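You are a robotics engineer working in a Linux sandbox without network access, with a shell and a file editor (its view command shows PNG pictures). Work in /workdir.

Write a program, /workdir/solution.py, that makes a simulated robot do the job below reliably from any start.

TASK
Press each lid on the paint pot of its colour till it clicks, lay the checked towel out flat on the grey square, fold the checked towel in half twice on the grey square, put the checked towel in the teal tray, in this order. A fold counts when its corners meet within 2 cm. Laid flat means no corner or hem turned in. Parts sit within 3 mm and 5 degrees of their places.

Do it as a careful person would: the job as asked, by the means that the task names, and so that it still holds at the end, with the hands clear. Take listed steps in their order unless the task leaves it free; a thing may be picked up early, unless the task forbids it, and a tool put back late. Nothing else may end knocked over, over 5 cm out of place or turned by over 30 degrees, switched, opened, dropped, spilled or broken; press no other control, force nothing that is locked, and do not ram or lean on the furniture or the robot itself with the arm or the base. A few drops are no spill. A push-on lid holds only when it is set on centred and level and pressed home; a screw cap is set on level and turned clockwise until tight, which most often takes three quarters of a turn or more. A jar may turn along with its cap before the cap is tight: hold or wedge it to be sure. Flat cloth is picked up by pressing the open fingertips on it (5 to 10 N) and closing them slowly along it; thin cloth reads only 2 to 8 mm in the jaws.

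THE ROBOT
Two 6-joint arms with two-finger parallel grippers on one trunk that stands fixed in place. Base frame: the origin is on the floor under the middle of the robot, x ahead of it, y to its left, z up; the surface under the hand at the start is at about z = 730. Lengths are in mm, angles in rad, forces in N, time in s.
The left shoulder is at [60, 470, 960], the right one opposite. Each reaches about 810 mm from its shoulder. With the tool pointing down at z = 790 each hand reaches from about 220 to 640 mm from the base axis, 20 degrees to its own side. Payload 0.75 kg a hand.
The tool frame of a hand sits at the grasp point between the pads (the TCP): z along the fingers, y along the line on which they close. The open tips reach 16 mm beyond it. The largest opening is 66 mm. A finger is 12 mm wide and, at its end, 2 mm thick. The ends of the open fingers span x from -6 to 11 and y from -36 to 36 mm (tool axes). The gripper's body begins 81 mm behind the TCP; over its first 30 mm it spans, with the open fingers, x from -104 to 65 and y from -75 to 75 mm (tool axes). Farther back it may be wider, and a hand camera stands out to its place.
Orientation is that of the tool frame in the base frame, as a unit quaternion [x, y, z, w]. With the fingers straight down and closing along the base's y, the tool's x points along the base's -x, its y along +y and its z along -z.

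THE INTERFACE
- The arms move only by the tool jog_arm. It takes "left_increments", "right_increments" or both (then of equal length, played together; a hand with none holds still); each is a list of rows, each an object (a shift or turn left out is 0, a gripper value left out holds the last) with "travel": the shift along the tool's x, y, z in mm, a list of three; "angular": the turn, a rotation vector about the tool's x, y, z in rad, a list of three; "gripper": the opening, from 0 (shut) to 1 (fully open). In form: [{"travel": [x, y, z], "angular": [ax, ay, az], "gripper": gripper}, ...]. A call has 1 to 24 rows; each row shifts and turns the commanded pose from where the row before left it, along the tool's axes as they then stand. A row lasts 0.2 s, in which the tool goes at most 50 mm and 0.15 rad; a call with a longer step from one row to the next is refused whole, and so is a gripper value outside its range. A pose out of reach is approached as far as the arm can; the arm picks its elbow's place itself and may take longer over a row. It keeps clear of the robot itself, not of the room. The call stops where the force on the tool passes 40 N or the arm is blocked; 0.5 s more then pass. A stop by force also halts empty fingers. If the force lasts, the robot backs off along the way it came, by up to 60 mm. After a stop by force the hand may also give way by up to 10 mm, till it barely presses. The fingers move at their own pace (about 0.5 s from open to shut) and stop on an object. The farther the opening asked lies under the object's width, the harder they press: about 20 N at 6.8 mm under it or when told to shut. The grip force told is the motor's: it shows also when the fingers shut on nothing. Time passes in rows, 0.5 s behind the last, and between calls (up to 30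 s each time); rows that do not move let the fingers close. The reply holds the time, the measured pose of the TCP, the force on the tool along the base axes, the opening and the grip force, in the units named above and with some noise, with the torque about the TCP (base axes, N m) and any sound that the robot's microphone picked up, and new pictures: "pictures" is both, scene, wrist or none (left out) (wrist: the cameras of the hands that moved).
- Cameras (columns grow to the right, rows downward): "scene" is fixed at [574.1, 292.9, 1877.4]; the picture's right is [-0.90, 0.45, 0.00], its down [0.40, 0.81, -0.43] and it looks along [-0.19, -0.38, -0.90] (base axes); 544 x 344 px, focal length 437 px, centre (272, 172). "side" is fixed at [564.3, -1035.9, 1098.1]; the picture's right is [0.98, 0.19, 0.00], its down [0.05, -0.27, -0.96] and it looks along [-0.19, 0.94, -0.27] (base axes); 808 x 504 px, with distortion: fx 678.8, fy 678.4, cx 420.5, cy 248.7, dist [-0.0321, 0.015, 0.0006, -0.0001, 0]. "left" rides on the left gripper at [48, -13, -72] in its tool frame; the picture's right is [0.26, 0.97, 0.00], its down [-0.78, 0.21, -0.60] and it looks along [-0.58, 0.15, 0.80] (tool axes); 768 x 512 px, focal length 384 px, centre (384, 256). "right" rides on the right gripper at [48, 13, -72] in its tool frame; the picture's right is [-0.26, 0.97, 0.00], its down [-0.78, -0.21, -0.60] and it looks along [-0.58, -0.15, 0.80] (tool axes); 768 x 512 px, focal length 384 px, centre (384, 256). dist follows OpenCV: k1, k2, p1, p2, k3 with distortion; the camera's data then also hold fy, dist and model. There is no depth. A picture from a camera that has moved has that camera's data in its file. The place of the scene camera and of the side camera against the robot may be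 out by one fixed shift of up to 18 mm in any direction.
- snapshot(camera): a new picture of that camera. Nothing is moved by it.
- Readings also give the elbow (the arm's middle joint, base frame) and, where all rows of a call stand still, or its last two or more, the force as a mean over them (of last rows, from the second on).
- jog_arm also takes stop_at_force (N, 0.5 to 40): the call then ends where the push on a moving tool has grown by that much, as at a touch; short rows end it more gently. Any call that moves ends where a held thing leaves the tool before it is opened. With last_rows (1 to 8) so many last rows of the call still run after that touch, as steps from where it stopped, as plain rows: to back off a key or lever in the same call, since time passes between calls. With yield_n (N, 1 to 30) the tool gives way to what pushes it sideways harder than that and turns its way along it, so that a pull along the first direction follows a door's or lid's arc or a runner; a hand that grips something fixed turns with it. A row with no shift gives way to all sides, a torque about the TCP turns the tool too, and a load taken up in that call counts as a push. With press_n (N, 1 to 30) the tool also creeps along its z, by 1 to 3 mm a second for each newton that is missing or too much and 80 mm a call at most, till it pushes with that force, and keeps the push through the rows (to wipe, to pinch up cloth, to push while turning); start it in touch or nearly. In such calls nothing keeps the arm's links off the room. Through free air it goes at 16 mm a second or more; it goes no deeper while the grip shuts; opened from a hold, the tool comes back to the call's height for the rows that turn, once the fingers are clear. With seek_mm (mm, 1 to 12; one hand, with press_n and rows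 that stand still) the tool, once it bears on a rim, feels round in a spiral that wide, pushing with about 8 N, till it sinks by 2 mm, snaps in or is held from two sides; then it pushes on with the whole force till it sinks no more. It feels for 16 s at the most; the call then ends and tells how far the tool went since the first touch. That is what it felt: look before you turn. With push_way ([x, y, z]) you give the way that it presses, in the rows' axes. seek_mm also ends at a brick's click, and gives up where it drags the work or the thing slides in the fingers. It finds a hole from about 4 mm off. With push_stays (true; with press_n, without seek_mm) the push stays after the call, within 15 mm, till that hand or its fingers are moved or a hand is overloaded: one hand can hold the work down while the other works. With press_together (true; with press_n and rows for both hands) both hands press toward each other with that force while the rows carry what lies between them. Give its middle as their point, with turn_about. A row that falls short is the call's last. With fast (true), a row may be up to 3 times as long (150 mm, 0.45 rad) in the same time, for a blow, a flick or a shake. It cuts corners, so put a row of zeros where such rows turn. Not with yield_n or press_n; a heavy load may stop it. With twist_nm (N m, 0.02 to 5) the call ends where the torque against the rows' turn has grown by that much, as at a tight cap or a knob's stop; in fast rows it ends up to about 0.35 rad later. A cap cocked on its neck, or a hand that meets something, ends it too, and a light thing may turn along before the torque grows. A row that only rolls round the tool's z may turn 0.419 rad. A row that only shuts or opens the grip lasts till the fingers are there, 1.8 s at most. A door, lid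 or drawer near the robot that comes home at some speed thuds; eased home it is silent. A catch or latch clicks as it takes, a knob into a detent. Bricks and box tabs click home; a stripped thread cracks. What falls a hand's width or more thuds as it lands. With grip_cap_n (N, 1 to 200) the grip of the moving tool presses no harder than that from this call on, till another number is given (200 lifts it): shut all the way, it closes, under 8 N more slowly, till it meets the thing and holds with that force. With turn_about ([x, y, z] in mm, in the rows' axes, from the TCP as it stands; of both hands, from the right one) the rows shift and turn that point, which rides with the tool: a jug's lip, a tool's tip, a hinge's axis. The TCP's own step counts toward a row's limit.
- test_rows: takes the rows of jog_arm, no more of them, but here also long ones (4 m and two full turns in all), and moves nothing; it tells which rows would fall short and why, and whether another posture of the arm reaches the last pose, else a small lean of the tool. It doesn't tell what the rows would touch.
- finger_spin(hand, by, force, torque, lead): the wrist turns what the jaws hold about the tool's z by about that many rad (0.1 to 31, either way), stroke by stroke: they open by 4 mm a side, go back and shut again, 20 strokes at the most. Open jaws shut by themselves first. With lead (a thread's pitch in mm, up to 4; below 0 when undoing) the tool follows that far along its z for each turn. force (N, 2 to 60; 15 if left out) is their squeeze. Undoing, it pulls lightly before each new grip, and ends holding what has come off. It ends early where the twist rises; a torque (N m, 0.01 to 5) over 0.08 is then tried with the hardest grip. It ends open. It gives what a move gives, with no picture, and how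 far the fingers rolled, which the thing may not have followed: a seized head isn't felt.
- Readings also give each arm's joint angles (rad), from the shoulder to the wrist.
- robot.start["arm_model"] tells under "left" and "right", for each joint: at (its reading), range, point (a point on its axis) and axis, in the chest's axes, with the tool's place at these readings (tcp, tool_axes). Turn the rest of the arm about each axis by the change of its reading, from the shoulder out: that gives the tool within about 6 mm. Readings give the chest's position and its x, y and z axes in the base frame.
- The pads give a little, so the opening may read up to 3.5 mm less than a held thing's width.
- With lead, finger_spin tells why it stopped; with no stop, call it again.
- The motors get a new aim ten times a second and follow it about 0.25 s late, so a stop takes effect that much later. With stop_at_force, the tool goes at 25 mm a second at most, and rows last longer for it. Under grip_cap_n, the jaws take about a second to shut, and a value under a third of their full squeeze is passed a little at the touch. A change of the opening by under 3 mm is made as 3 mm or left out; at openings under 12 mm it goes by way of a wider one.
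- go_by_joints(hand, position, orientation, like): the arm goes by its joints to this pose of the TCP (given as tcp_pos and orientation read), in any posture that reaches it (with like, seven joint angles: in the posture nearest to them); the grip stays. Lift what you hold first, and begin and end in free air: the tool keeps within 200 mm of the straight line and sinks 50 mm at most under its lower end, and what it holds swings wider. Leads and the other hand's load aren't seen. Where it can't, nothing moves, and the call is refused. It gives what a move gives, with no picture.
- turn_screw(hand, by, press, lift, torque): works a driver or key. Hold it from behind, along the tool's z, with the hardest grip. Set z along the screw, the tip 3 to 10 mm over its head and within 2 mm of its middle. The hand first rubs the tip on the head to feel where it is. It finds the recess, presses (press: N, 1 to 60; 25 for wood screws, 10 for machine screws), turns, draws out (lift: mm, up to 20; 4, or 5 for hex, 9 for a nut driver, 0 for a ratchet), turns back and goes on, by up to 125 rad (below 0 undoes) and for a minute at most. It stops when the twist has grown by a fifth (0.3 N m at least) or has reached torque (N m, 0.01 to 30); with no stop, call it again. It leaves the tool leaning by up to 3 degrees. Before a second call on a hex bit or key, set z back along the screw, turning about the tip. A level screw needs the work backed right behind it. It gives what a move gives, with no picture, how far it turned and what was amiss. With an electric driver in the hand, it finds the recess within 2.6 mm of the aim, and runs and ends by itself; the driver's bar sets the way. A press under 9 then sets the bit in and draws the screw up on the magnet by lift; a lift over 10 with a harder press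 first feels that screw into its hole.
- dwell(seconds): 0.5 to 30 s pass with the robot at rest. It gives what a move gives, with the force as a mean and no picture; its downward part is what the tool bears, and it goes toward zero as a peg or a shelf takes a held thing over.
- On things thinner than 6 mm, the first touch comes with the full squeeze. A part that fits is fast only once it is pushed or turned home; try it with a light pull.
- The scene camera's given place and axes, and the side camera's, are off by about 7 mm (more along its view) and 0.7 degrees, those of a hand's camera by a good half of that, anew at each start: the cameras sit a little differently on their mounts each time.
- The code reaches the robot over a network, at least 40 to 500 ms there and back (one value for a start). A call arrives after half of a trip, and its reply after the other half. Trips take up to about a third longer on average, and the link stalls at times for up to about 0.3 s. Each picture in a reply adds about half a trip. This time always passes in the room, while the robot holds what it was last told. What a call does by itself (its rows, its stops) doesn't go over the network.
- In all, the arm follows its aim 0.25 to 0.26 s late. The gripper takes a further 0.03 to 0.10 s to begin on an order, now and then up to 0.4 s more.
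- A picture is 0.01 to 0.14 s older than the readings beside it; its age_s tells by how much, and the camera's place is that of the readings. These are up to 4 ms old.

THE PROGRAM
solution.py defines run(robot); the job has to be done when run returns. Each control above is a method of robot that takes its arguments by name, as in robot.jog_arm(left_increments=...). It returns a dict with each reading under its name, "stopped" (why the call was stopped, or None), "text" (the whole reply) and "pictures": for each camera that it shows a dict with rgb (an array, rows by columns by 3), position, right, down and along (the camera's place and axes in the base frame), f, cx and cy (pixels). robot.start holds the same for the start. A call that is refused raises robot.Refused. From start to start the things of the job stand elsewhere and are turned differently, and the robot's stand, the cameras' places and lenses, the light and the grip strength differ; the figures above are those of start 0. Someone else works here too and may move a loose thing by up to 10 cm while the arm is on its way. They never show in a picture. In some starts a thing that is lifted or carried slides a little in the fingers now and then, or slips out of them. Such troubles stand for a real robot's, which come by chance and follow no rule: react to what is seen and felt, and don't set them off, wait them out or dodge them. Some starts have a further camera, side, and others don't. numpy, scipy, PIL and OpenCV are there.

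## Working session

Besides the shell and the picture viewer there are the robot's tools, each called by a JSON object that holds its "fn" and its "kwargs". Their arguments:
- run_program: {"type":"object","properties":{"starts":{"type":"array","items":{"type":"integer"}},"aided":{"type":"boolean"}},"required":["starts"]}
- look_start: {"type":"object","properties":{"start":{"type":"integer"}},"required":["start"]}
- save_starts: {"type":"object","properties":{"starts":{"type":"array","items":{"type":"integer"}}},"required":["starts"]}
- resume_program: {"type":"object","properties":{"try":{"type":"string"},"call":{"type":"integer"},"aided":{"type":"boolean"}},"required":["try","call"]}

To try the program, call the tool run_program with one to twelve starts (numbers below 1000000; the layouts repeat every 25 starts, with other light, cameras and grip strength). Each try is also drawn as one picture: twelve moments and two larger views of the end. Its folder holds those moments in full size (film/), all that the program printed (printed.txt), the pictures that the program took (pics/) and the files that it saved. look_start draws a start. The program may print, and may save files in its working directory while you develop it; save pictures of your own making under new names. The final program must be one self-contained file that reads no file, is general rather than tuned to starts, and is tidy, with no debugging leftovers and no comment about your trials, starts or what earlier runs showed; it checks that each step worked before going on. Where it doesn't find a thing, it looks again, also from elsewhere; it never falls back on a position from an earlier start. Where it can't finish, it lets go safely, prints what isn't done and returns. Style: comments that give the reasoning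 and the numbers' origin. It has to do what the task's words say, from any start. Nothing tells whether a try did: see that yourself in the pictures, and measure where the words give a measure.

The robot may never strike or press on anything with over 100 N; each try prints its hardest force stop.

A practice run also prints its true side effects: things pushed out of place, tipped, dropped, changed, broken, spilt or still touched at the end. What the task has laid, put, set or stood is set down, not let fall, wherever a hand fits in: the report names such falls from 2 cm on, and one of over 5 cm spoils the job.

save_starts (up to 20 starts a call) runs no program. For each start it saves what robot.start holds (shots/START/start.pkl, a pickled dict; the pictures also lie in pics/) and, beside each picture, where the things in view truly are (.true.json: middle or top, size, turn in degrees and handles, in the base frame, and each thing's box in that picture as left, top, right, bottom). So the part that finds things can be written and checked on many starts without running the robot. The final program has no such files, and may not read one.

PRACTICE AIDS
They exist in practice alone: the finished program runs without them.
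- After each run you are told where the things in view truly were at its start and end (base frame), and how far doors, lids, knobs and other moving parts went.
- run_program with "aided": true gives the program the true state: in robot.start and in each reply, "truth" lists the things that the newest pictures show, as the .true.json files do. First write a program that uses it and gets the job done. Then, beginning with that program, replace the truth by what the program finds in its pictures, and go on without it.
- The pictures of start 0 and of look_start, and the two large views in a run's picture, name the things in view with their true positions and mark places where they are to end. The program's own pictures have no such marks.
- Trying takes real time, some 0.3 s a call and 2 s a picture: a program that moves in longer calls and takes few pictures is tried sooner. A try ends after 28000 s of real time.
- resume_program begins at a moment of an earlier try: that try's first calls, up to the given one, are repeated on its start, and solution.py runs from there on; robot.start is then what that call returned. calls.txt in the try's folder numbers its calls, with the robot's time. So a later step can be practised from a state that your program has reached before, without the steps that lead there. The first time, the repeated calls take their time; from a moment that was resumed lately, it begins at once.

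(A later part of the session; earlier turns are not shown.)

```bash
cd /workdir && for s in 148 146 129; do echo == $s; grep -n "LAY True" runs/079_start$s/log.txt | tail -1; n=$(grep -n "LAY True" runs/079_start$s/log.txt | tail -1 | cut -d: -f1); sed -n "$((n-2)),$((n+26))p" runs/079_start$s/log.txt | cut -c1-200 | grep -v "rig.look\|/look"; done
```

```text
== 148
154:LAY True 288.0 -32.0 3.5873793042538296 back E farther 0
TAUT 327 [ 9.2  8.8 13.6 18. ]
#110 TOWEL hem [[112, 22, 174], [104, 24, 274], [129, 409, 302], [160, 271, 228]] 0.2 1053.0 edges [100.3 386.8 159.6 259.3]
LAY True 288.0 -32.0 3.5873793042538296 back E farther 0
#111 lay_over_edge/carry/shift r t=228/662 [571.   62.9 969.9] roll -22.6 lean 54 F [-5 -2  1] w 4.0 16.2 
#111 lay_over_edge/carry/shift l t=228/662 [571.1 389.1 975. ] roll -0.4 lean 0 F [-7 -1 -1] w 3.0 15.6 
#112 lay_over_edge/carry/shift r t=230/668 [497.4  62.3 945.3] roll -14.3 lean 37 F [-2  0 -2] w 4.0 15.9 
#112 lay_over_edge/carry/shift l t=230/668 [495.1 386.5 936.4] roll 0.3 lean 0 F [ 5 -2  1] w 3.0 15.7 
#113 lay_over_edge/carry/shift r t=234/683 [252.6  58.5 761.8] roll 21.9 lean 24 F [-2 -1  1] w 4.0 16.0 
#113 lay_over_edge/carry/shift l t=234/683 [256.6 387.1 767.2] roll -23.5 lean 24 F [ 0 -2  1] w 3.0 16.4 
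#114 lay_over_edge/let_go/grip l t=235/687 [254.6 388.3 765.8] roll -23.9 lean 24 F [-1  0  1] w 24.1 0.0 
#114 lay_over_edge/let_go/grip r t=235/687 [251.8  57.5 760.1] roll 21.9 lean 24 F [-2 -4  2] w 23.8 0.0 
#115 lay_over_edge/let_go/withdraw l t=237/692 [255.4 386.7 834.4] roll -24.1 lean 24 F [-1  0 -3] w 24.1 0.0 
#115 lay_over_edge/let_go/withdraw r t=237/692 [252.4  56.1 829. ] roll 22.1 lean 24 F [ 1  0 -4] w 23.8 0.1 
#116 TOWEL laid [[-25, 64, -729], [120, 250, -729], [-32, 441, -729], [-122, 312, -729]] 0.44 46.0 edges [236.5 244.7 157.3 266.3]
#117 lay_over_edge/park/travel r t=240/696 [ 355.8 -271.4  982. ] roll 1.0 lean 1 F [4 2 0] w 65.7 0.1 
#118 outline/view_of/travel l t=244/700 [ 343.5  226.8 1093.6] roll 1.0 lean 1 F [-3  3 -2] w 66.0 0.1 
OUTLINE 119 0 []
#120 TOWEL step0 [[-25, 64, -729], [120, 250, -729], [-32, 441, -729], [-122, 312, -729]] 0.44 46.0 edges [236.5 244.7 157.3 266.3]
#121 outline/view_of/travel l t=246/705 [ 365.6  286.3 1099.4] roll -0.3 lean 0 F [ 4 -2  2] w 66.0 0.0 
OUTLINE 122 0 []
#123 outline/view_of/travel l t=250/710 [ 321.8   81.1 1084.3] roll 0.7 lean 4 F [-3  5 -4] w 66.0 0.1 
OUTLINE 124 0 []
#125 outline/view_of/travel l t=254/714 [ 366.1  312.5 1098.9] roll -1.3 lean 1 F [ 4 -2  2] w 66.0 0.0 
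OUTLINE 126 0 []
#127 find/park/travel l t=257/719 [352.2 577.1 997.9] roll -1.0 lean 1 F [0 0 1] w 66.0 0.0 
== 146
351:LAY True 288.0 -32.0 52 back E farther 0
TAUT 304 [11.7 13.6 23.1]
#249 TOWEL hem [[122, 395, 297], [140, 361, 298], [103, 5, 314], [84, 30, 324]] 0.23 1062.0 edges [ 38.5 358.3  33.  368. ]
LAY True 288.0 -32.0 52 back E farther 0
#250 lay_over_edge/carry/shift r t=440/1331 [566.4  17.7 971. ] roll -11.1 lean 43 F [-1  4  1] w 4.3 14.8 
#250 lay_over_edge/carry/shift l t=440/1331 [564.7 320.3 969.9] roll -0.6 lean 1 F [-10  -2  -3] w 3.1 15.3 
#251 lay_over_edge/carry/shift r t=442/1340 [495.9  18.5 937. ] roll -5.2 lean 28 F [-2  2 -1] w 4.3 15.6 
#251 lay_over_edge/carry/shift l t=442/1340 [493.8 320.9 939.2] roll 0.2 lean 0 F [ 7 -7  1] w 3.1 14.6 
#252 lay_over_edge/carry/shift r t=445/1368 [248.5  15.7 768.8] roll 21.8 lean 24 F [-4  2  0] w 4.7 15.7 
#252 lay_over_edge/carry/shift l t=445/1368 [255.  317.6 766.7] roll -23.4 lean 23 F [ 1 -8  2] w 3.1 14.4 
#253 lay_over_edge/let_go/grip l t=446/1375 [252.7 321.7 765.6] roll -23.6 lean 24 F [1 0 2] w 24.2 0.1 
#253 lay_over_edge/let_go/grip r t=446/1375 [249.   12.5 766.7] roll 21.4 lean 23 F [1 1 0] w 23.4 0.0 
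#254 lay_over_edge/let_go/withdraw l t=448/1379 [250.5 323.5 832.1] roll -24.1 lean 24 F [-1  0 -3] w 24.2 0.1 
#254 lay_over_edge/let_go/withdraw r t=448/1379 [251.1  12.1 833.5] roll 21.0 lean 23 F [-1 -1 -3] w 23.4 0.1 
#255 TOWEL laid [[92, 377, -729], [110, 302, -713], [10, 14, -722], [180, 76, -729]] 0.4 45.0 edges [ 78.8 305.  181.1 313.6]
#256 lay_over_edge/park/travel r t=451/1384 [ 348.4 -364.4  981.6] roll 1.4 lean 2 F [4 2 1] w 65.9 0.0 
#257 outline/view_of/travel l t=454/1388 [ 341.8  171.4 1095.8] roll 0.6 lean 1 F [-5  5 -3] w 65.9 0.0 
OUTLINE 258 0 []
#259 TOWEL step0 [[92, 377, -729], [110, 302, -713], [10, 14, -722], [180, 76, -729]] 0.4 45.0 edges [ 78.8 305.  181.1 313.6]
#260 outline/view_of/travel l t=456/1394 [ 361.7  194.4 1099.2] roll 0.0 lean 0 F [ 5 -4  4] w 65.9 0.2 
OUTLINE 261 0 []
#262 outline/view_of/travel l t=460/1401 [ 289.3   45.9 1068.1] roll 0.1 lean 15 F [-1  2  0] w 65.9 0.1 
OUTLINE 263 0 []
#264 outline/view_of/travel l t=463/1408 [ 363.4  218.2 1097.2] roll -0.4 lean 1 F [-1  1 -3] w 65.9 0.0 
OUTLINE 265 0 []
#266 find/park/travel l t=466/1413 [347.6 485.8 999.4] roll -0.6 lean 1 F [4 0 1] w 65.9 0.0 
== 129
525:LAY True 291.443237190549 -28.556762809451016 52 back E farther 0
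TAUT 362 [10.8 10.7 10.1 10.3  9.4  9.9]
#363 TOWEL hem [[122, 403, 272], [125, 350, 212], [134, 5, 331], [164, 143, 114]] 0.19 1061.0 edges [ 80.1 365.1 258.9 307.1]
LAY True 291.443237190549 -28.556762809451016 52 back E farther 0
#364 lay_over_edge/carry/shift r t=661/2265 [515.8 -34.8 967.4] roll -13.3 lean 24 F [-6 -6 -2] w 2.6 16.0 
#364 lay_over_edge/carry/shift l t=661/2265 [516.  320.6 971.4] roll -0.3 lean 0 F [-5  2 -2] w 3.7 15.3 
#365 lay_over_edge/carry/shift r t=662/2272 [441.6 -34.  934.5] roll -4.9 lean 9 F [ 0 -1  1] w 2.6 16.5 
#365 lay_over_edge/carry/shift l t=662/2272 [442.1 324.2 936.6] roll -0.0 lean 0 F [ 5 -2  0] w 3.7 14.9 
#366 lay_over_edge/carry/shift r t=666/2286 [199.6 -32.9 769.4] roll 23.7 lean 24 F [2 2 1] w 2.6 16.6 
#366 lay_over_edge/carry/shift l t=666/2286 [200.7 321.2 767.9] roll -23.7 lean 24 F [ 2 -1  1] w 3.5 14.1 
#367 lay_over_edge/let_go/grip r t=667/2290 [199.2 -32.9 768.3] roll 23.6 lean 24 F [1 0 1] w 23.8 0.1 
#367 lay_over_edge/let_go/grip l t=667/2290 [199.3 320.4 766.8] roll -23.8 lean 24 F [0 1 1] w 23.5 0.0 
#368 lay_over_edge/let_go/withdraw r t=669/2295 [199.5 -34.1 837.5] roll 23.6 lean 24 F [ 0 -1 -2] w 23.8 0.1 
#368 lay_over_edge/let_go/withdraw l t=669/2295 [199.7 320.9 835. ] roll -24.0 lean 24 F [ 0  0 -3] w 23.5 0.0 
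#369 TOWEL laid [[30, 301, -729], [-25, 130, -681], [-14, -52, -729], [11, 143, -682]] 0.29 75.0 edges [185.9 188.5 202.1 165.9]
#370 lay_over_edge/park/travel r t=672/2304 [ 295.2 -415.3  978.4] roll 1.5 lean 1 F [4 1 1] w 66.0 0.0 
#371 outline/view_of/travel l t=676/2311 [ 289.4  144.8 1093.4] roll 0.6 lean 1 F [-2  4 -2] w 66.0 0.1 
OUTLINE 372 0 []
#373 TOWEL step0 [[30, 301, -729], [-25, 130, -681], [-14, -52, -729], [11, 143, -682]] 0.29 75.0 edges [185.9 188.5 202.1 165.9]
#374 outline/view_of/travel l t=678/2319 [ 307.3  142.6 1096.8] roll 0.1 lean 0 F [-4  4 -4] w 66.0 0.0 
OUTLINE 375 0 []
#376 outline/view_of/travel l t=682/2329 [ 246.9   -3.4 1067.5] roll -1.8 lean 15 F [ 2 -6  3] w 66.0 0.1 
OUTLINE 377 0 []
#378 outline/view_of/travel l t=686/2340 [ 307.4  163.6 1099. ] roll -0.7 lean 1 F [ 3 -5  3] w 66.0 0.0 
OUTLINE 379 0 []
#380 find/park/travel l t=689/2348 [ 291.8  432.  1001.2] roll -0.7 lean 1 F [3 0 2] w 66.0 0.1 
```

```bash
cd /workdir && for d in runs/07[4589]_start* runs/06[678]_start*; do grep -A1 "fold_across/pinch_edge/caught\|pinch_edge/caught/move\|fold_across/caught" $d/log.txt | grep "PINCH left" | awk -v d=$d '{printf "%s %s | ", d, $(NF-1)} END{if(NR) print ""}'; done; grep -n "fold_across\|pinch_edge\|TOWEL step[12]\|unhook" runs/079_start140/log.txt | head -40 | cut -c1-170
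```

```text
runs/074_start24 2.9 | 
runs/075_start103 2.3 | 
runs/075_start105 2.9 | 
runs/075_start108 3.4 | 
runs/075_start119 4.2 | 
runs/078_start103 5.0 | 
runs/079_start125 3.1 | runs/079_start125 2.5 | 
runs/079_start126 10.6 | 
runs/079_start127 5.6 | 
runs/079_start129 3.3 | runs/079_start129 10.1 | 
runs/079_start132 3.0 | runs/079_start132 1.9 | runs/079_start132 2.7 | 
runs/079_start133 2.9 | runs/079_start133 3.5 | 
runs/079_start140 2.5 | runs/079_start140 3.2 | runs/079_start140 4.0 | 
runs/079_start144 2.5 | runs/079_start144 3.2 | runs/079_start144 3.2 | runs/079_start144 2.5 | runs/079_start144 2.9 | runs/079_start144 2.9 | runs/079_start144 4.0 | 
runs/079_start146 12.1 | 
runs/066_start3 2.4 | 
runs/067_start3 3.0 | 
runs/068_start3 2.4 | 
267:#185 TOWEL step1 [[173, 21, 1], [175, 20, 2], [177, 414, 1], [173, 416, 1]] 0.5 748.0 edges [  2.4 394.    4.5 395. ]
277:#192 fold_across/pinch_edge/touch l t=363/914 [349.  363.6 746.5] roll -4.9 lean 5 F [-2  1  1] w 53.5 0.0 
278:#193 fold_across/pinch_edge/touch l t=364/915 [348.8 360.8 736.9] roll -5.3 lean 5 F [1 0 2] w 53.5 0.1 
279:#194 pinch_edge/touch/press l t=365/917 [348.6 360.7 731.2] roll -5.4 lean 5 F [-5  5 29] w 54.0 1.6 
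280:#195 fold_across/pinch_edge/press l t=369/929 [347.7 336.9 730. ] roll -5.2 lean 5 F [-5  4 18] w 12.8 12.0 
281:#196 fold_across/pinch_edge/press l t=370/937 [347.5 337.7 731.1] roll -5.0 lean 5 F [-1  3 12] w 10.8 13.7 
282:#197 fold_across/pinch_edge/caught l t=372/943 [347.2 336.7 748.1] roll -4.9 lean 5 F [ 0  0 -4] w 2.5 15.2 
284:#198 pinch_edge/let_go/grip l t=373/946 [345.7 336.4 748.2] roll -5.0 lean 5 F [-1 -1 -3] w 30.5 0.0 
285:#199 pinch_edge/let_go/withdraw l t=375/950 [347.5 336.9 818.2] roll -5.2 lean 5 F [ 0  0 -3] w 30.5 0.1 
287:#201 pinch_edge/unhook/touch l t=378/953 [347.  329.3 748.9] roll 6.1 lean 6 F [ 1 -1  2] w 0.0 9.9 
288:#202 pinch_edge/unhook/touch l t=379/955 [349.1 328.9 739.2] roll 6.1 lean 6 F [-2  1  1] w 0.0 9.9 
289:#203 unhook/touch/press l t=381/959 [350.9 327.8 731. ] roll 5.8 lean 6 F [-6  2 18] w 0.0 10.2 
290:#204 pinch_edge/unhook/press l t=383/966 [355.  355.  734.1] roll 5.6 lean 6 F [ 3 -5 10] w 66.0 0.2 
291:#205 pinch_edge/unhook/withdraw l t=384/969 [348.7 360.8 802.9] roll 5.9 lean 6 F [ 0  0 -2] w 66.0 0.1 
292:#206 TOWEL step2 [[173, 22, 1], [175, 21, 2], [181, 405, 1], [173, 405, 1]] 0.49 747.0 edges [  2.4 384.    8.  383. ]
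301:#212 fold_across/pinch_edge/touch l t=397/988 [352.  353.4 743.6] roll -4.8 lean 5 F [-2  1  1] w 59.0 0.2 
302:#213 fold_across/pinch_edge/touch l t=398/990 [352.9 351.  735.7] roll -4.7 lean 5 F [0 0 2] w 59.0 0.1 
303:#214 pinch_edge/touch/press l t=400/992 [352.5 350.4 731.2] roll -5.1 lean 5 F [-7  5 28] w 59.5 2.4 
304:#215 fold_across/pinch_edge/press l t=403/1001 [351.8 323.8 732.3] roll -5.1 lean 5 F [-3  0  8] w 3.2 25.6 
305:#216 fold_across/pinch_edge/press l t=404/1006 [353.  323.  731.6] roll -5.1 lean 5 F [-4  2 13] w 3.5 17.0 
306:#217 fold_across/pinch_edge/caught l t=405/1010 [354.2 323.2 744.5] roll -5.0 lean 5 F [-1  0 -3] w 3.2 16.9 
308:#218 pinch_edge/let_go/grip l t=407/1014 [355.6 322.6 745.9] roll -5.0 lean 5 F [ 0 -1 -3] w 30.2 0.0 
309:#219 pinch_edge/let_go/withdraw l t=408/1018 [354.5 324.6 814.3] roll -4.8 lean 5 F [-1  1 -3] w 30.2 0.0 
311:#221 pinch_edge/unhook/touch l t=412/1022 [350.4 315.  747.8] roll 5.6 lean 6 F [1 0 2] w 0.0 3.3 
312:#222 pinch_edge/unhook/touch l t=413/1024 [352.7 317.3 738.2] roll 6.2 lean 6 F [-2  2  2] w 0.0 3.2 
313:#223 unhook/touch/press l t=414/1028 [355.5 316.3 730.8] roll 6.0 lean 6 F [-7  3 18] w 0.0 2.8 
314:#224 pinch_edge/unhook/press l t=416/1034 [359.6 341.3 734. ] roll 5.4 lean 5 F [ 1 -4 15] w 66.0 0.1 
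315:#225 pinch_edge/unhook/withdraw l t=418/1037 [351.9 347.5 798.3] roll 5.9 lean 6 F [ 0  1 -3] w 66.0 0.0 
316:#226 TOWEL step2 [[173, 21, 1], [175, 20, 2], [190, 389, 2], [184, 390, 1]] 0.47 750.0 edges [  2.4 369.3   6.2 369.2]
607:#422 TOWEL step1 [[170, 18, 1], [173, 18, 2], [177, 414, 3], [170, 414, 1]] 0.51 747.0 edges [  3.2 396.    7.3 396. ]
617:#429 fold_across/pinch_edge/touch l t=787/2309 [347.4 359.5 747.3] roll -5.1 lean 5 F [1 0 2] w 55.5 0.1 
618:#430 fold_across/pinch_edge/touch l t=788/2310 [347.7 360.1 735.7] roll -4.9 lean 5 F [-3  1  3] w 55.5 0.1 
619:#431 pinch_edge/touch/press l t=790/2314 [348.6 361.2 731. ] roll -5.0 lean 5 F [-13   8  26] w 53.5 2.4 
620:#432 fold_across/pinch_edge/press l t=793/2322 [352.  335.7 730.7] roll -5.1 lean 5 F [-4  2  8] w 3.5 29.4 
621:#433 fold_across/pinch_edge/press l t=795/2327 [352.7 334.4 730.6] roll -5.3 lean 5 F [-2  2 12] w 4.0 17.3 
622:#434 fold_across/pinch_edge/caught l t=796/2331 [348.2 334.6 739.9] roll -4.4 lean 4 F [-1  0 -3] w 4.0 17.5 
624:#435 fold_across/carry/shift l t=798/2336 [346.8 288.6 811. ] roll 0.0 lean 0 F [ 1  0 -3] w 4.0 17.3 
625:#436 fold_across/carry/shift l t=800/2344 [345.5 177.2 867.8] roll 0.2 lean 0 F [-2  4  0] w 4.0 17.2 
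626:#437 fold_across/carry/shift l t=802/2350 [344.   83.4 819.1] roll 0.5 lean 1 F [-3  4  0] w 4.0 16.6 
627:#438 fold_across/carry/shift l t=804/2357 [341.3  21.6 750.5] roll 0.5 lean 1 F [-3  4  2] w 4.0 17.5 
```

```bash
cd /workdir && diff <(sed -n '/def pinch_edge/,/def caught/p' src_old4/g_towel.py) <(sed -n '/def pinch_edge/,/def caught/p' src/g_towel.py); grep -n "pinch_edge\|TOWEL step[12]\|TOWEL hooked\|unhook" runs/079_start146/log.txt | head -20 | cut -c1-170;  grep -n "pinch_edge\|TOWEL step[12]\|TOWEL hooked\|unhook" runs/079_start127/log.txt | head -12 | cut -c1-170; grep -n "pinch_edge\|TOWEL step[12]\|TOWEL hooked\|unhook" runs/075_start119/log.txt | head -12 | cut -c1-170
```

```text
1c1
<     def pinch_edge(self, arm, edge, inward, depth, roll):
---
>     def pinch_edge(self, arm, edge, inward, depth, layers):
4c4
<         A plain pinch takes the top layer alone. The roll makes up for the layers under the inner finger.
---
>         A plain pinch takes the top layer alone. If this one misses a layer, the edge is laid flat again.
7,11c7,17
<         axes = self.astride(arm, edge + depth * inward, inward, roll)
<         self.touch(arm, edge + (depth - opening / 2) * inward, axes, opening, 10, 2)
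<         # The jaws take four rows to shut; meanwhile the hand follows, so that the inner finger stands still.
<         self.rig.press(arm, self.stroke(arm, opening / 2 * inward, [0] * 4) + [{}, {}], 10, grip_cap_n=SQUEEZE)
<         return self.caught(arm, axes, bearing(inward))
---
>         axes = self.astride(arm, edge + depth * inward, inward, 3 + layers)  # the roll makes up for the layers' height
>         self.touch(arm, edge + (depth - opening / 2) * inward, axes, opening, 9, 2)
>         # As the jaws shut the hand follows, so that the inner finger stands still.
>         rows = self.stroke(arm, (opening / 2 - 2) * inward, [*np.linspace(opening, 14, 8)[1:], 0, 0])
>         self.rig.press(arm, [{}] * 3 + rows, 9, grip_cap_n=SQUEEZE)
>         self.rig.press(arm, [{"gripper": 0.0}, {}, {}], 9)
>         if self.caught(arm, axes, bearing(inward)) and arm.width > 1.7 * layers:  # each layer reads about 2.1 mm
>             return True
>         self.let_go(arm, opening=30)
>         self.unhook(arm, edge + (depth + 6) * inward, -inward, OPEN)
>         return False
238:#165 TOWEL step1 [[175, 19, 2], [173, 20, 1], [173, 416, 1], [177, 413, 8]] 0.5 747.0 edges [  2.4 396.    8.6 394.1]
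248:#172 fold_across/pinch_edge/touch l t=308/838 [399.  367.4 747.9] roll -5.3 lean 5 F [0 0 2] w 53.8 0.1 
249:#173 fold_across/pinch_edge/touch l t=309/839 [398.7 367.9 734.4] roll -4.8 lean 5 F [-4  1  2] w 53.8 0.1 
250:#174 pinch_edge/touch/press l t=310/842 [399.7 368.  730.7] roll -4.7 lean 5 F [-11   4  22] w 54.2 0.6 
251:#175 fold_across/pinch_edge/press l t=314/850 [404.8 344.4 730.1] roll -4.8 lean 5 F [-6  4 10] w 12.1 13.3 
252:#176 fold_across/pinch_edge/press l t=315/853 [405.2 343.9 730.1] roll -4.8 lean 5 F [-5  4 10] w 12.1 13.6 
253:#177 fold_across/pinch_edge/caught l t=316/856 [400.6 342.5 739.3] roll -4.7 lean 5 F [-1  0 -3] w 12.1 13.8 
261:#184 TOWEL hooked [[173, 10, 2], [171, 11, 1], [197, 209, 4], [155, 33, 5]] 0.3 770.0 edges [  2.4 199.7 180.9  29.4]
263:#186 fold_across/unhook/touch l t=329/896 [391.1  60.8 745.9] roll -5.7 lean 6 F [0 0 1] w 0.0 0.0 
264:#187 fold_across/unhook/touch l t=330/900 [392.   61.6 736.9] roll -5.5 lean 6 F [-4  4  2] w 0.0 0.1 
265:#188 unhook/touch/press l t=331/906 [394.4  59.1 734. ] roll -6.1 lean 6 F [-6  6 11] w 0.0 0.5 
266:#189 fold_across/unhook/press l t=333/916 [401.3  26.3 737.8] roll -6.8 lean 7 F [-4  8 12] w 65.9 1.1 
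267:#190 fold_across/unhook/withdraw l t=335/921 [394.8  26.6 794.8] roll -5.9 lean 6 F [-1  0 -2] w 65.5 0.1 
268:#191 TOWEL step2 [[181, 10, 2], [179, 11, 1], [202, 211, 4], [164, 34, 5]] 0.3 766.0 edges [  2.4 201.3 181.   29.6]
252:#174 TOWEL step1 [[169, 21, 2], [172, 25, 2], [178, 419, 9], [175, 414, 1]] 0.5 748.0 edges [  5.  394.1   9.9 393. ]
264:#183 fold_across/pinch_edge/touch l t=332/863 [344.3 325.4 745.3] roll -4.8 lean 5 F [-3  1  2] w 53.0 0.0 
265:#184 fold_across/pinch_edge/touch l t=333/864 [349.  324.  737.5] roll -5.1 lean 5 F [-3  0  2] w 53.0 0.0 
266:#185 pinch_edge/touch/press l t=334/867 [349.3 323.3 732.8] roll -5.1 lean 5 F [-12   8  26] w 53.7 3.5 
267:#186 fold_across/pinch_edge/press l t=338/876 [356.  296.9 731.7] roll -5.4 lean 6 F [-7  5 21] w 6.0 17.3 
268:#187 fold_across/pinch_edge/press l t=339/881 [355.8 297.  731.8] roll -5.4 lean 6 F [ 0  2 10] w 6.0 17.1 
269:#188 fold_across/pinch_edge/caught l t=340/885 [351.2 298.8 746. ] roll -4.4 lean 4 F [-1  0 -3] w 5.6 16.4 
277:#195 TOWEL hooked [[169, 20, 3], [173, 24, 2], [172, 15, 9], [169, 30, 21]] 0.26 751.0 edges [ 5.7 11.4 19.4 20.6]
279:#197 fold_across/unhook/touch l t=354/931 [346.8  19.9 748.8] roll -5.5 lean 5 F [-2  1  1] w 0.0 11.7 
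280:#198 fold_across/unhook/touch l t=355/933 [347.8  16.8 739.9] roll -6.0 lean 6 F [1 0 2] w 0.0 12.1 
281:#199 unhook/touch/press l t=356/937 [348.2  15.2 733.6] roll -6.4 lean 6 F [-2  5 10] w 0.0 11.5 
282:#200 fold_across/unhook/press l t=358/948 [353.3 -16.1 737.4] roll -6.5 lean 7 F [-4  8 10] w 66.0 0.6 
636:#457 TOWEL step1 [[172, 454, 4], [161, 454, 1], [164, 56, 1], [173, 61, 4]] 0.5 749.0 edges [ 11.4 398.   10.7 393. ]
645:#463 pinch_edge/touch/travel l t=814/2515 [333.2 452.7 774.9] roll -6.2 lean 6 F [2 0 2] w 52.8 0.1 
646:#464 fold_across/pinch_edge/touch l t=816/2517 [332.9 456.9 747.9] roll -5.1 lean 5 F [2 1 2] w 52.8 0.0 
647:#465 fold_across/pinch_edge/touch l t=817/2518 [331.5 456.2 735.1] roll -5.2 lean 5 F [ 0 -1  2] w 52.8 0.0 
648:#466 pinch_edge/touch/press l t=818/2520 [331.9 456.6 731.1] roll -5.3 lean 5 F [-7  3 26] w 53.2 0.9 
649:#467 fold_across/pinch_edge/press l t=820/2526 [329.1 430.6 731.5] roll -4.9 lean 5 F [-2  1  0] w 16.3 0.3 
650:#468 fold_across/pinch_edge/caught l t=821/2530 [333.8 430.7 748.6] roll -5.0 lean 5 F [ 3 -1 -3] w 4.2 29.7 
658:#475 TOWEL hooked [[175, 58, 5], [170, 64, 6], [165, 56, 1], [173, 59, 3]] 0.25 757.0 edges [ 7.9 10.7  8.8  3. ]
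659:#476 unhook/touch/travel l t=832/2571 [336.1 155.9 781.6] roll -6.2 lean 6 F [ 1 -1  1] w 2.7 0.0 
660:#477 fold_across/unhook/touch l t=834/2573 [334.4 158.  749.4] roll -6.0 lean 6 F [ 1 -1  2] w 0.0 23.6 
661:#478 fold_across/unhook/touch l t=835/2575 [333.  157.9 739.7] roll -5.8 lean 6 F [-1  0  2] w 0.0 23.0 
662:#479 unhook/touch/press l t=836/2580 [335.6 154.9 733. ] roll -6.5 lean 7 F [-1  2 12] w 0.0 23.7 
```

```bash
cd /workdir && for s in 133 137 140 144 132 126 127 125 142; do echo == $s; grep -h "SHAPE \[275\|TOWEL step0\|^PULL\|^DRAG\|^LAY\|HALFWAY\|^OUTLINE" runs/079_start$s/log.txt | awk '/^OUTLINE/{n=$2;next} /TOWEL/{t=$0; sub(/.*step0/,"",t); next} /SHAPE/{if(t!=""){s=$0; sub(/SHAPE \[275. 395.\]/,"",s); print "#" n, s; print "      ", t; t=""}; next} {print "   ->", $1}' | cut -c1-170; done
```

```text
== 133
   -> LAY
#169  off [-19.6  -7.6  -0.1   8.2] dent 10.2 wave 8.5 area 0.98 [-18.1  20.8] [315. 439.]
        [[312, 410, 5], [40, 439, 1], [-22, 68, 5], [240, 22, 9]] 0.96 740.0 edges [273.6 376.2 266.  394.6]
   -> PULL
#189  off [-1.7 -4.8  3.7  2.2] dent 3.0 wave 7.4 area 1.01 [-21.7  25.2] [312.3 457. ]
        [[310, 417, 4], [38, 457, 1], [-25, 71, 6], [243, 26, 8]] 0.99 739.0 edges [274.9 391.1 271.8 396.7]
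   -> DRAG
#204  off [-13.1   0.8   0.8   2.9] dent 4.0 wave 3.8 area 1.00 [13.8 17.8] [357.4 446.5]
        [[353, 408, 4], [81, 447, 1], [13, 71, 5], [279, 19, 7]] 0.98 740.0 edges [274.8 382.1 271.  396. ]
   -> LAY
#252  off [-13.4   1.    0.3   5.4] dent 6.0 wave 5.6 area 1.00 [12.5 19. ] [300.5 418. ]
        [[294, 416, 4], [19, 412, 1], [12, 33, 1], [280, 20, 7]] 0.98 740.0 edges [275.  379.1 268.4 396.3]
   -> LAY
#298  off [-13.3  -4.5  -0.3   4.8] dent 6.7 wave 7.9 area 0.99 [-27.4  20.6] [318.  449.5]
        [[313, 408, 5], [43, 449, 1], [-30, 79, 2], [233, 22, 7]] 0.98 739.0 edges [273.1 377.1 269.2 394.2]
   -> PULL
#318  off [ 0.5 -1.   1.9  0.7] dent 7.3 wave 5.8 area 1.01 [-29.   25.1] [312.  461.5]
        [[309, 416, 5], [39, 463, 1], [-31, 78, 1], [236, 26, 7]] 1.0 739.0 edges [274.1 391.3 272.1 396.8]
   -> DRAG
#333  off [-9.5  2.9  0.7  2.6] dent 3.9 wave 4.6 area 1.01 [14.6 17.7] [360.3 451. ]
        [[355, 408, 5], [85, 451, 1], [14, 76, 3], [279, 19, 7]] 0.99 738.0 edges [273.4 381.7 271.1 396.4]
   -> HALFWAY
== 137
   -> LAY
#168  off [-13.7   1.2  -7.8   0.3] dent 25.6 wave 18.9 area 0.98 [-3.7 22. ] [288.2 434.5]
        [[266, 433, 1], [-3, 399, 1], [16, 21, 1], [252, 65, 21]] 0.96 751.0 edges [271.1 378.5 240.9 368.8]
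   -> PULL
#188  off [ 0.2 -1.7  3.3 -1.6] dent 24.4 wave 11.5 area 1.00 [-23.   29.5] [282.5 447.8]
        [[253, 445, 1], [-19, 421, 0], [9, 29, 3], [251, 73, 21]] 1.0 751.0 edges [273.1 393.  246.6 372.5]
   -> LAY
#242  off [-8.4  3.  -6.3  1.4] dent 25.4 wave 17.4 area 0.99 [12.5 31. ] [297.4 431.5]
        [[284, 430, 1], [12, 413, 1], [17, 31, 1], [260, 58, 23]] 0.99 753.0 edges [272.5 382.  245.5 373.4]
   -> PULL
#262  off [ 3.6 -1.9  1.5  0.4] dent 21.8 wave 10.4 area 1.01 [ 2.5 34. ] [288.5 442. ]
        [[279, 439, 1], [4, 430, 1], [13, 35, 1], [259, 64, 23]] 0.99 753.0 edges [275.1 395.1 248.7 376.2]
   -> LAY
#308  off [-8.4  0.7 -4.9  3.4] dent 23.1 wave 13.3 area 0.99 [ 9.7 37. ] [296.7 433. ]
        [[291, 430, 1], [16, 426, 1], [8, 44, 1], [253, 59, 23]] 0.99 753.0 edges [275.  382.1 246.4 373.6]
   -> PULL
#328  off [ 4.5 -1.5 -1.4  1.9] dent 20.1 wave 10.6 area 1.01 [ 9.5 41.5] [294.5 443.4]
        [[292, 436, 1], [16, 440, 1], [7, 47, 1], [255, 63, 23]] 1.0 753.0 edges [276.  393.1 249.5 375.5]
   -> LAY
#375  off [-11.1  -5.   -1.4   6. ] dent 20.7 wave 10.9 area 0.99 [-9.5 37.5] [307.9 446. ]
        [[306, 424, 1], [31, 445, 1], [-15, 70, 1], [235, 55, 24]] 0.98 754.0 edges [275.8 377.8 251.5 376.5]
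   -> PULL
#395  off [ 2.3 -2.   0.7  2. ] dent 20.1 wave 11.0 area 1.01 [-12.5  41.5] [306.8 461.5]
        [[304, 430, 1], [31, 460, 1], [-17, 72, 1], [234, 60, 24]] 1.0 754.0 edges [274.6 391.  252.3 377.3]
   -> LAY
#442  off [-11.    1.3  -2.3   3. ] dent 21.5 wave 12.3 area 0.99 [17.  35.5] [300.5 431.5]
        [[294, 428, 1], [18, 421, 1], [15, 42, 1], [263, 53, 24]] 0.98 754.0 edges [276.1 379.  249.3 377. ]
== 140
   -> LAY
#128  off [-14.9  -5.8  -4.7   5.9] dent 11.2 wave 8.1 area 0.98 [ 9.7 19. ] [303.4 413.5]
        [[6, 33, 1], [271, 17, 1], [295, 406, 1], [22, 410, 4]] 0.98 740.0 edges [265.5 389.7 273.  377.4]
   -> PULL
#148  off [ 1.6 -0.1  1.6 -1. ] dent 7.1 wave 5.5 area 1.01 [ 9.5 22. ] [293.  427.9]
        [[5, 32, 1], [275, 21, 1], [288, 416, 1], [14, 425, 4]] 1.0 737.0 edges [270.2 395.2 274.2 393.1]
   -> HALFWAY
   -> LAY
#272  off [  1.  -33.9  -0.1 -19. ] dent 5.4 wave 21.3 area 0.92 [56.1 11.5] [343.2 419.5]
        [[51, 24, 1], [316, 38, 1], [342, 396, 1], [83, 417, 3]] 0.9 755.0 edges [265.4 358.9 259.9 394.3]
   -> LAY
#319  off [-14.6  -0.4   0.1   5.7] dent 12.0 wave 9.4 area 0.99 [ 9.6 25. ] [297.3 422.4]
        [[5, 37, 5], [278, 25, 1], [286, 420, 1], [12, 411, 6]] 0.98 744.0 edges [273.3 395.1 274.2 374.1]
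   -> LAY
#365  off [-21.9   0.2   0.6   5.8] dent 11.5 wave 9.7 area 0.98 [11.3 20.8] [299. 418.]
        [[8, 34, 1], [281, 20, 1], [285, 415, 1], [12, 400, 10]] 0.97 747.0 edges [273.4 395.  273.6 366.1]
   -> PULL
#385  off [-5.1 -1.1  4.   1.1] dent 6.5 wave 3.8 area 1.00 [ 8.1 23.5] [290. 424.]
        [[9, 28, 1], [282, 24, 1], [280, 421, 1], [5, 413, 5]] 0.99 738.0 edges [273.  397.  275.1 385. ]
   -> HALFWAY
== 144
   -> LAY
#187  off [-23.4  -7.   -0.6   4.9] dent 11.0 wave 6.5 area 0.97 [-17.7  44.5] [293.  467.3]
        [[250, 464, 4], [-16, 413, 1], [22, 43, 1], [289, 74, 2]] 0.97 738.0 edges [270.9 371.9 269.8 392.1]
   -> PULL
#207  off [-1.9 -9.5  3.4  0.7] dent 4.7 wave 5.7 area 1.00 [-31.6  44.8] [294.8 480.9]
        [[236, 478, 4], [-29, 428, -6], [23, 43, 1], [292, 87, 2]] 0.99 737.0 edges [269.9 388.6 273.6 395.1]
   -> DRAG
#220  off [-17.2  -9.1  -0.4   1.5] dent 9.1 wave 5.1 area 0.97 [17.1 70. ] [333.8 494.5]
        [[281, 494, 4], [14, 443, 1], [61, 68, 1], [330, 105, 2]] 0.98 738.0 edges [271.8 377.9 272.5 392.2]
   -> PULL
#240  off [ -3.  -10.7   2.8   0.5] dent 6.4 wave 2.5 area 0.99 [ 4.4 71.5] [333.5 506.5]
        [[271, 506, 4], [4, 456, 1], [62, 70, 1], [330, 117, 2]] 0.99 737.0 edges [271.7 390.3 273.1 393.6]
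   -> HALFWAY
== 132
   -> LAY
#124  off [-39.8  -3.8  -3.8   7.8] dent 17.6 wave 22.9 area 0.95 [-19.6  71.5] [297.3 460.9]
        [[-17, 103, 1], [232, 86, 1], [293, 459, 5], [24, 451, 18]] 0.95 748.0 edges [249.6 378.  269.4 350.8]
   -> PULL
#144  off [ 0.5 -0.2  2.  -3.3] dent 14.3 wave 6.1 area 1.01 [-24.9  74.5] [278.3 494.2]
        [[-21, 96, 0], [237, 92, 1], [277, 472, 4], [7, 486, 16]] 1.0 746.0 edges [258.  382.1 270.6 391.3]
   -> DRAG
#159  off [-7.8  2.1 -4.5  1.8] dent 15.9 wave 3.7 area 1.00 [17.5 71.5] [315.4 482.2]
        [[17, 91, 1], [277, 88, 1], [314, 465, 4], [43, 475, 16]] 0.99 746.0 edges [260.  378.8 271.4 385.2]
   -> HALFWAY
   -> LAY
#374  off [-22.5   2.6  -4.2   1.5] dent 13.4 wave 10.3 area 0.98 [-24.7  73. ] [266. 469.]
        [[248, 466, 1], [-20, 453, 1], [-22, 83, 5], [253, 73, 6]] 0.97 745.0 edges [268.3 370.  275.2 393.1]
   -> PULL
#396  off [-9.1 -1.6  0.2 -2.8] dent 6.2 wave 6.4 area 0.99 [-21.4  78. ] [267.5 476.4]
        [[265, 476, 1], [-9, 469, 1], [-20, 88, 5], [256, 79, 6]] 0.98 741.0 edges [274.1 381.2 276.1 397.1]
   -> DRAG
#411  off [-15.9   2.5  -4.1   2.4] dent 6.9 wave 8.5 area 0.99 [ 9.5 71.5] [305.7 472. ]
        [[303, 467, 1], [29, 469, 1], [9, 92, 5], [282, 71, 6]] 0.98 742.0 edges [274.  377.6 273.8 396.6]
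== 126
   -> LAY
#126  off [-15.6  -3.2  -2.2   2.3] dent 13.0 wave 6.0 area 0.98 [-25.9  22.2] [305.  452.5]
        [[239, 22, 1], [-27, 80, 10], [34, 453, 1], [299, 410, 1]] 0.98 742.0 edges [272.4 378.1 268.5 392.6]
   -> LAY
#173  off [-21.9  -0.3  -2.    5.7] dent 16.1 wave 8.9 area 0.98 [ 0.8 26.5] [294. 422.]
        [[277, 28, 1], [4, 51, 10], [13, 420, 6], [281, 419, 1]] 0.98 745.0 edges [274.1 369.1 268.  391. ]
   -> PULL
#193  off [-0.7  2.2  2.9 -4.1] dent 6.7 wave 4.3 area 1.01 [ 2.6 35.5] [298.2 443.4]
        [[281, 38, 1], [7, 52, 8], [22, 441, 4], [294, 434, 1]] 1.0 739.0 edges [274.4 389.3 272.1 396.2]
   -> HALFWAY
   -> LAY
#373  off [-21.6  -4.   -4.8   6.8] dent 14.8 wave 7.5 area 0.98 [-10.6  25. ] [300.4 427. ]
        [[262, 28, 14], [-8, 55, 2], [26, 425, 12], [293, 416, 1]] 0.97 746.0 edges [271.6 371.7 267.4 389.5]
== 127
   -> LAY
#126  off [-17.8  -5.   -4.7   7.6] dent 10.8 wave 8.9 area 0.98 [11.9 28.3] [299.3 422.4]
        [[9, 35, 1], [274, 31, 1], [289, 419, 7], [18, 411, 13]] 0.97 743.0 edges [265.  388.4 272.2 376.3]
   -> PULL
#148  off [-1.5 -1.5  2.2  2.1] dent 6.5 wave 2.9 area 1.01 [ 8.  31.3] [287. 433.]
        [[8, 35, 1], [278, 36, 1], [280, 432, 5], [5, 426, 6]] 1.0 738.0 edges [270.  396.  275.1 391. ]
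   -> HALFWAY
== 125
   -> LAY
#210  off [-42.5  -8.7   3.7   4.5] dent 11.9 wave 22.5 area 0.95 [ 55.1 -20.8] [336.5 379. ]
        [[54, 364, 1], [328, 376, 1], [327, -20, 1], [87, 14, 1]] 0.95 746.0 edges [274.3 396.  242.4 351.6]
   -> LAY
#253  off [ -2.2  -4.9   6.5 -10.7] dent 17.3 wave 9.8 area 0.98 [98.  20.5] [374.7 423.4]
        [[99, 417, 1], [367, 414, 1], [371, 24, 2], [116, 50, 1]] 0.96 745.0 edges [269.  390.  257.3 367.4]
   -> PULL
#273  off [ -0.3  -5.9  -7.7 -13.9] dent 20.3 wave 11.4 area 0.96 [101.   26.5] [381.5 431.5]
        [[109, 416, 1], [376, 426, 2], [375, 47, 3], [119, 46, 1]] 0.94 739.0 edges [268.2 379.  257.  370.1]
   -> PULL
#293  off [ 0.7 -5.5 -1.8 -4.3] dent 16.5 wave 6.8 area 0.99 [96.5 40.1] [381. 442.]
        [[96, 435, 1], [369, 438, 2], [376, 48, 2], [120, 60, 1]] 0.98 740.0 edges [274.  390.1 257.3 375.8]
   -> LAY
   -> LAY
#377  off [-1.9  0.2  8.5 -3. ] dent 5.8 wave 4.7 area 1.01 [95. 19.] [371. 424.]
        [[97, 420, 1], [364, 416, 1], [366, 22, 2], [97, 26, 1]] 0.99 741.0 edges [268. 394. 270. 394.]
   -> HALFWAY
== 142
   -> LAY
#405  off [-20.5   0.   -3.3   4.6] dent 12.2 wave 7.8 area 0.98 [15.2 20.5] [299. 415.]
        [[279, 22, 1], [15, 24, 3], [13, 397, 1], [283, 411, 1]] 0.97 740.0 edges [264.  373.  270.4 389. ]
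```

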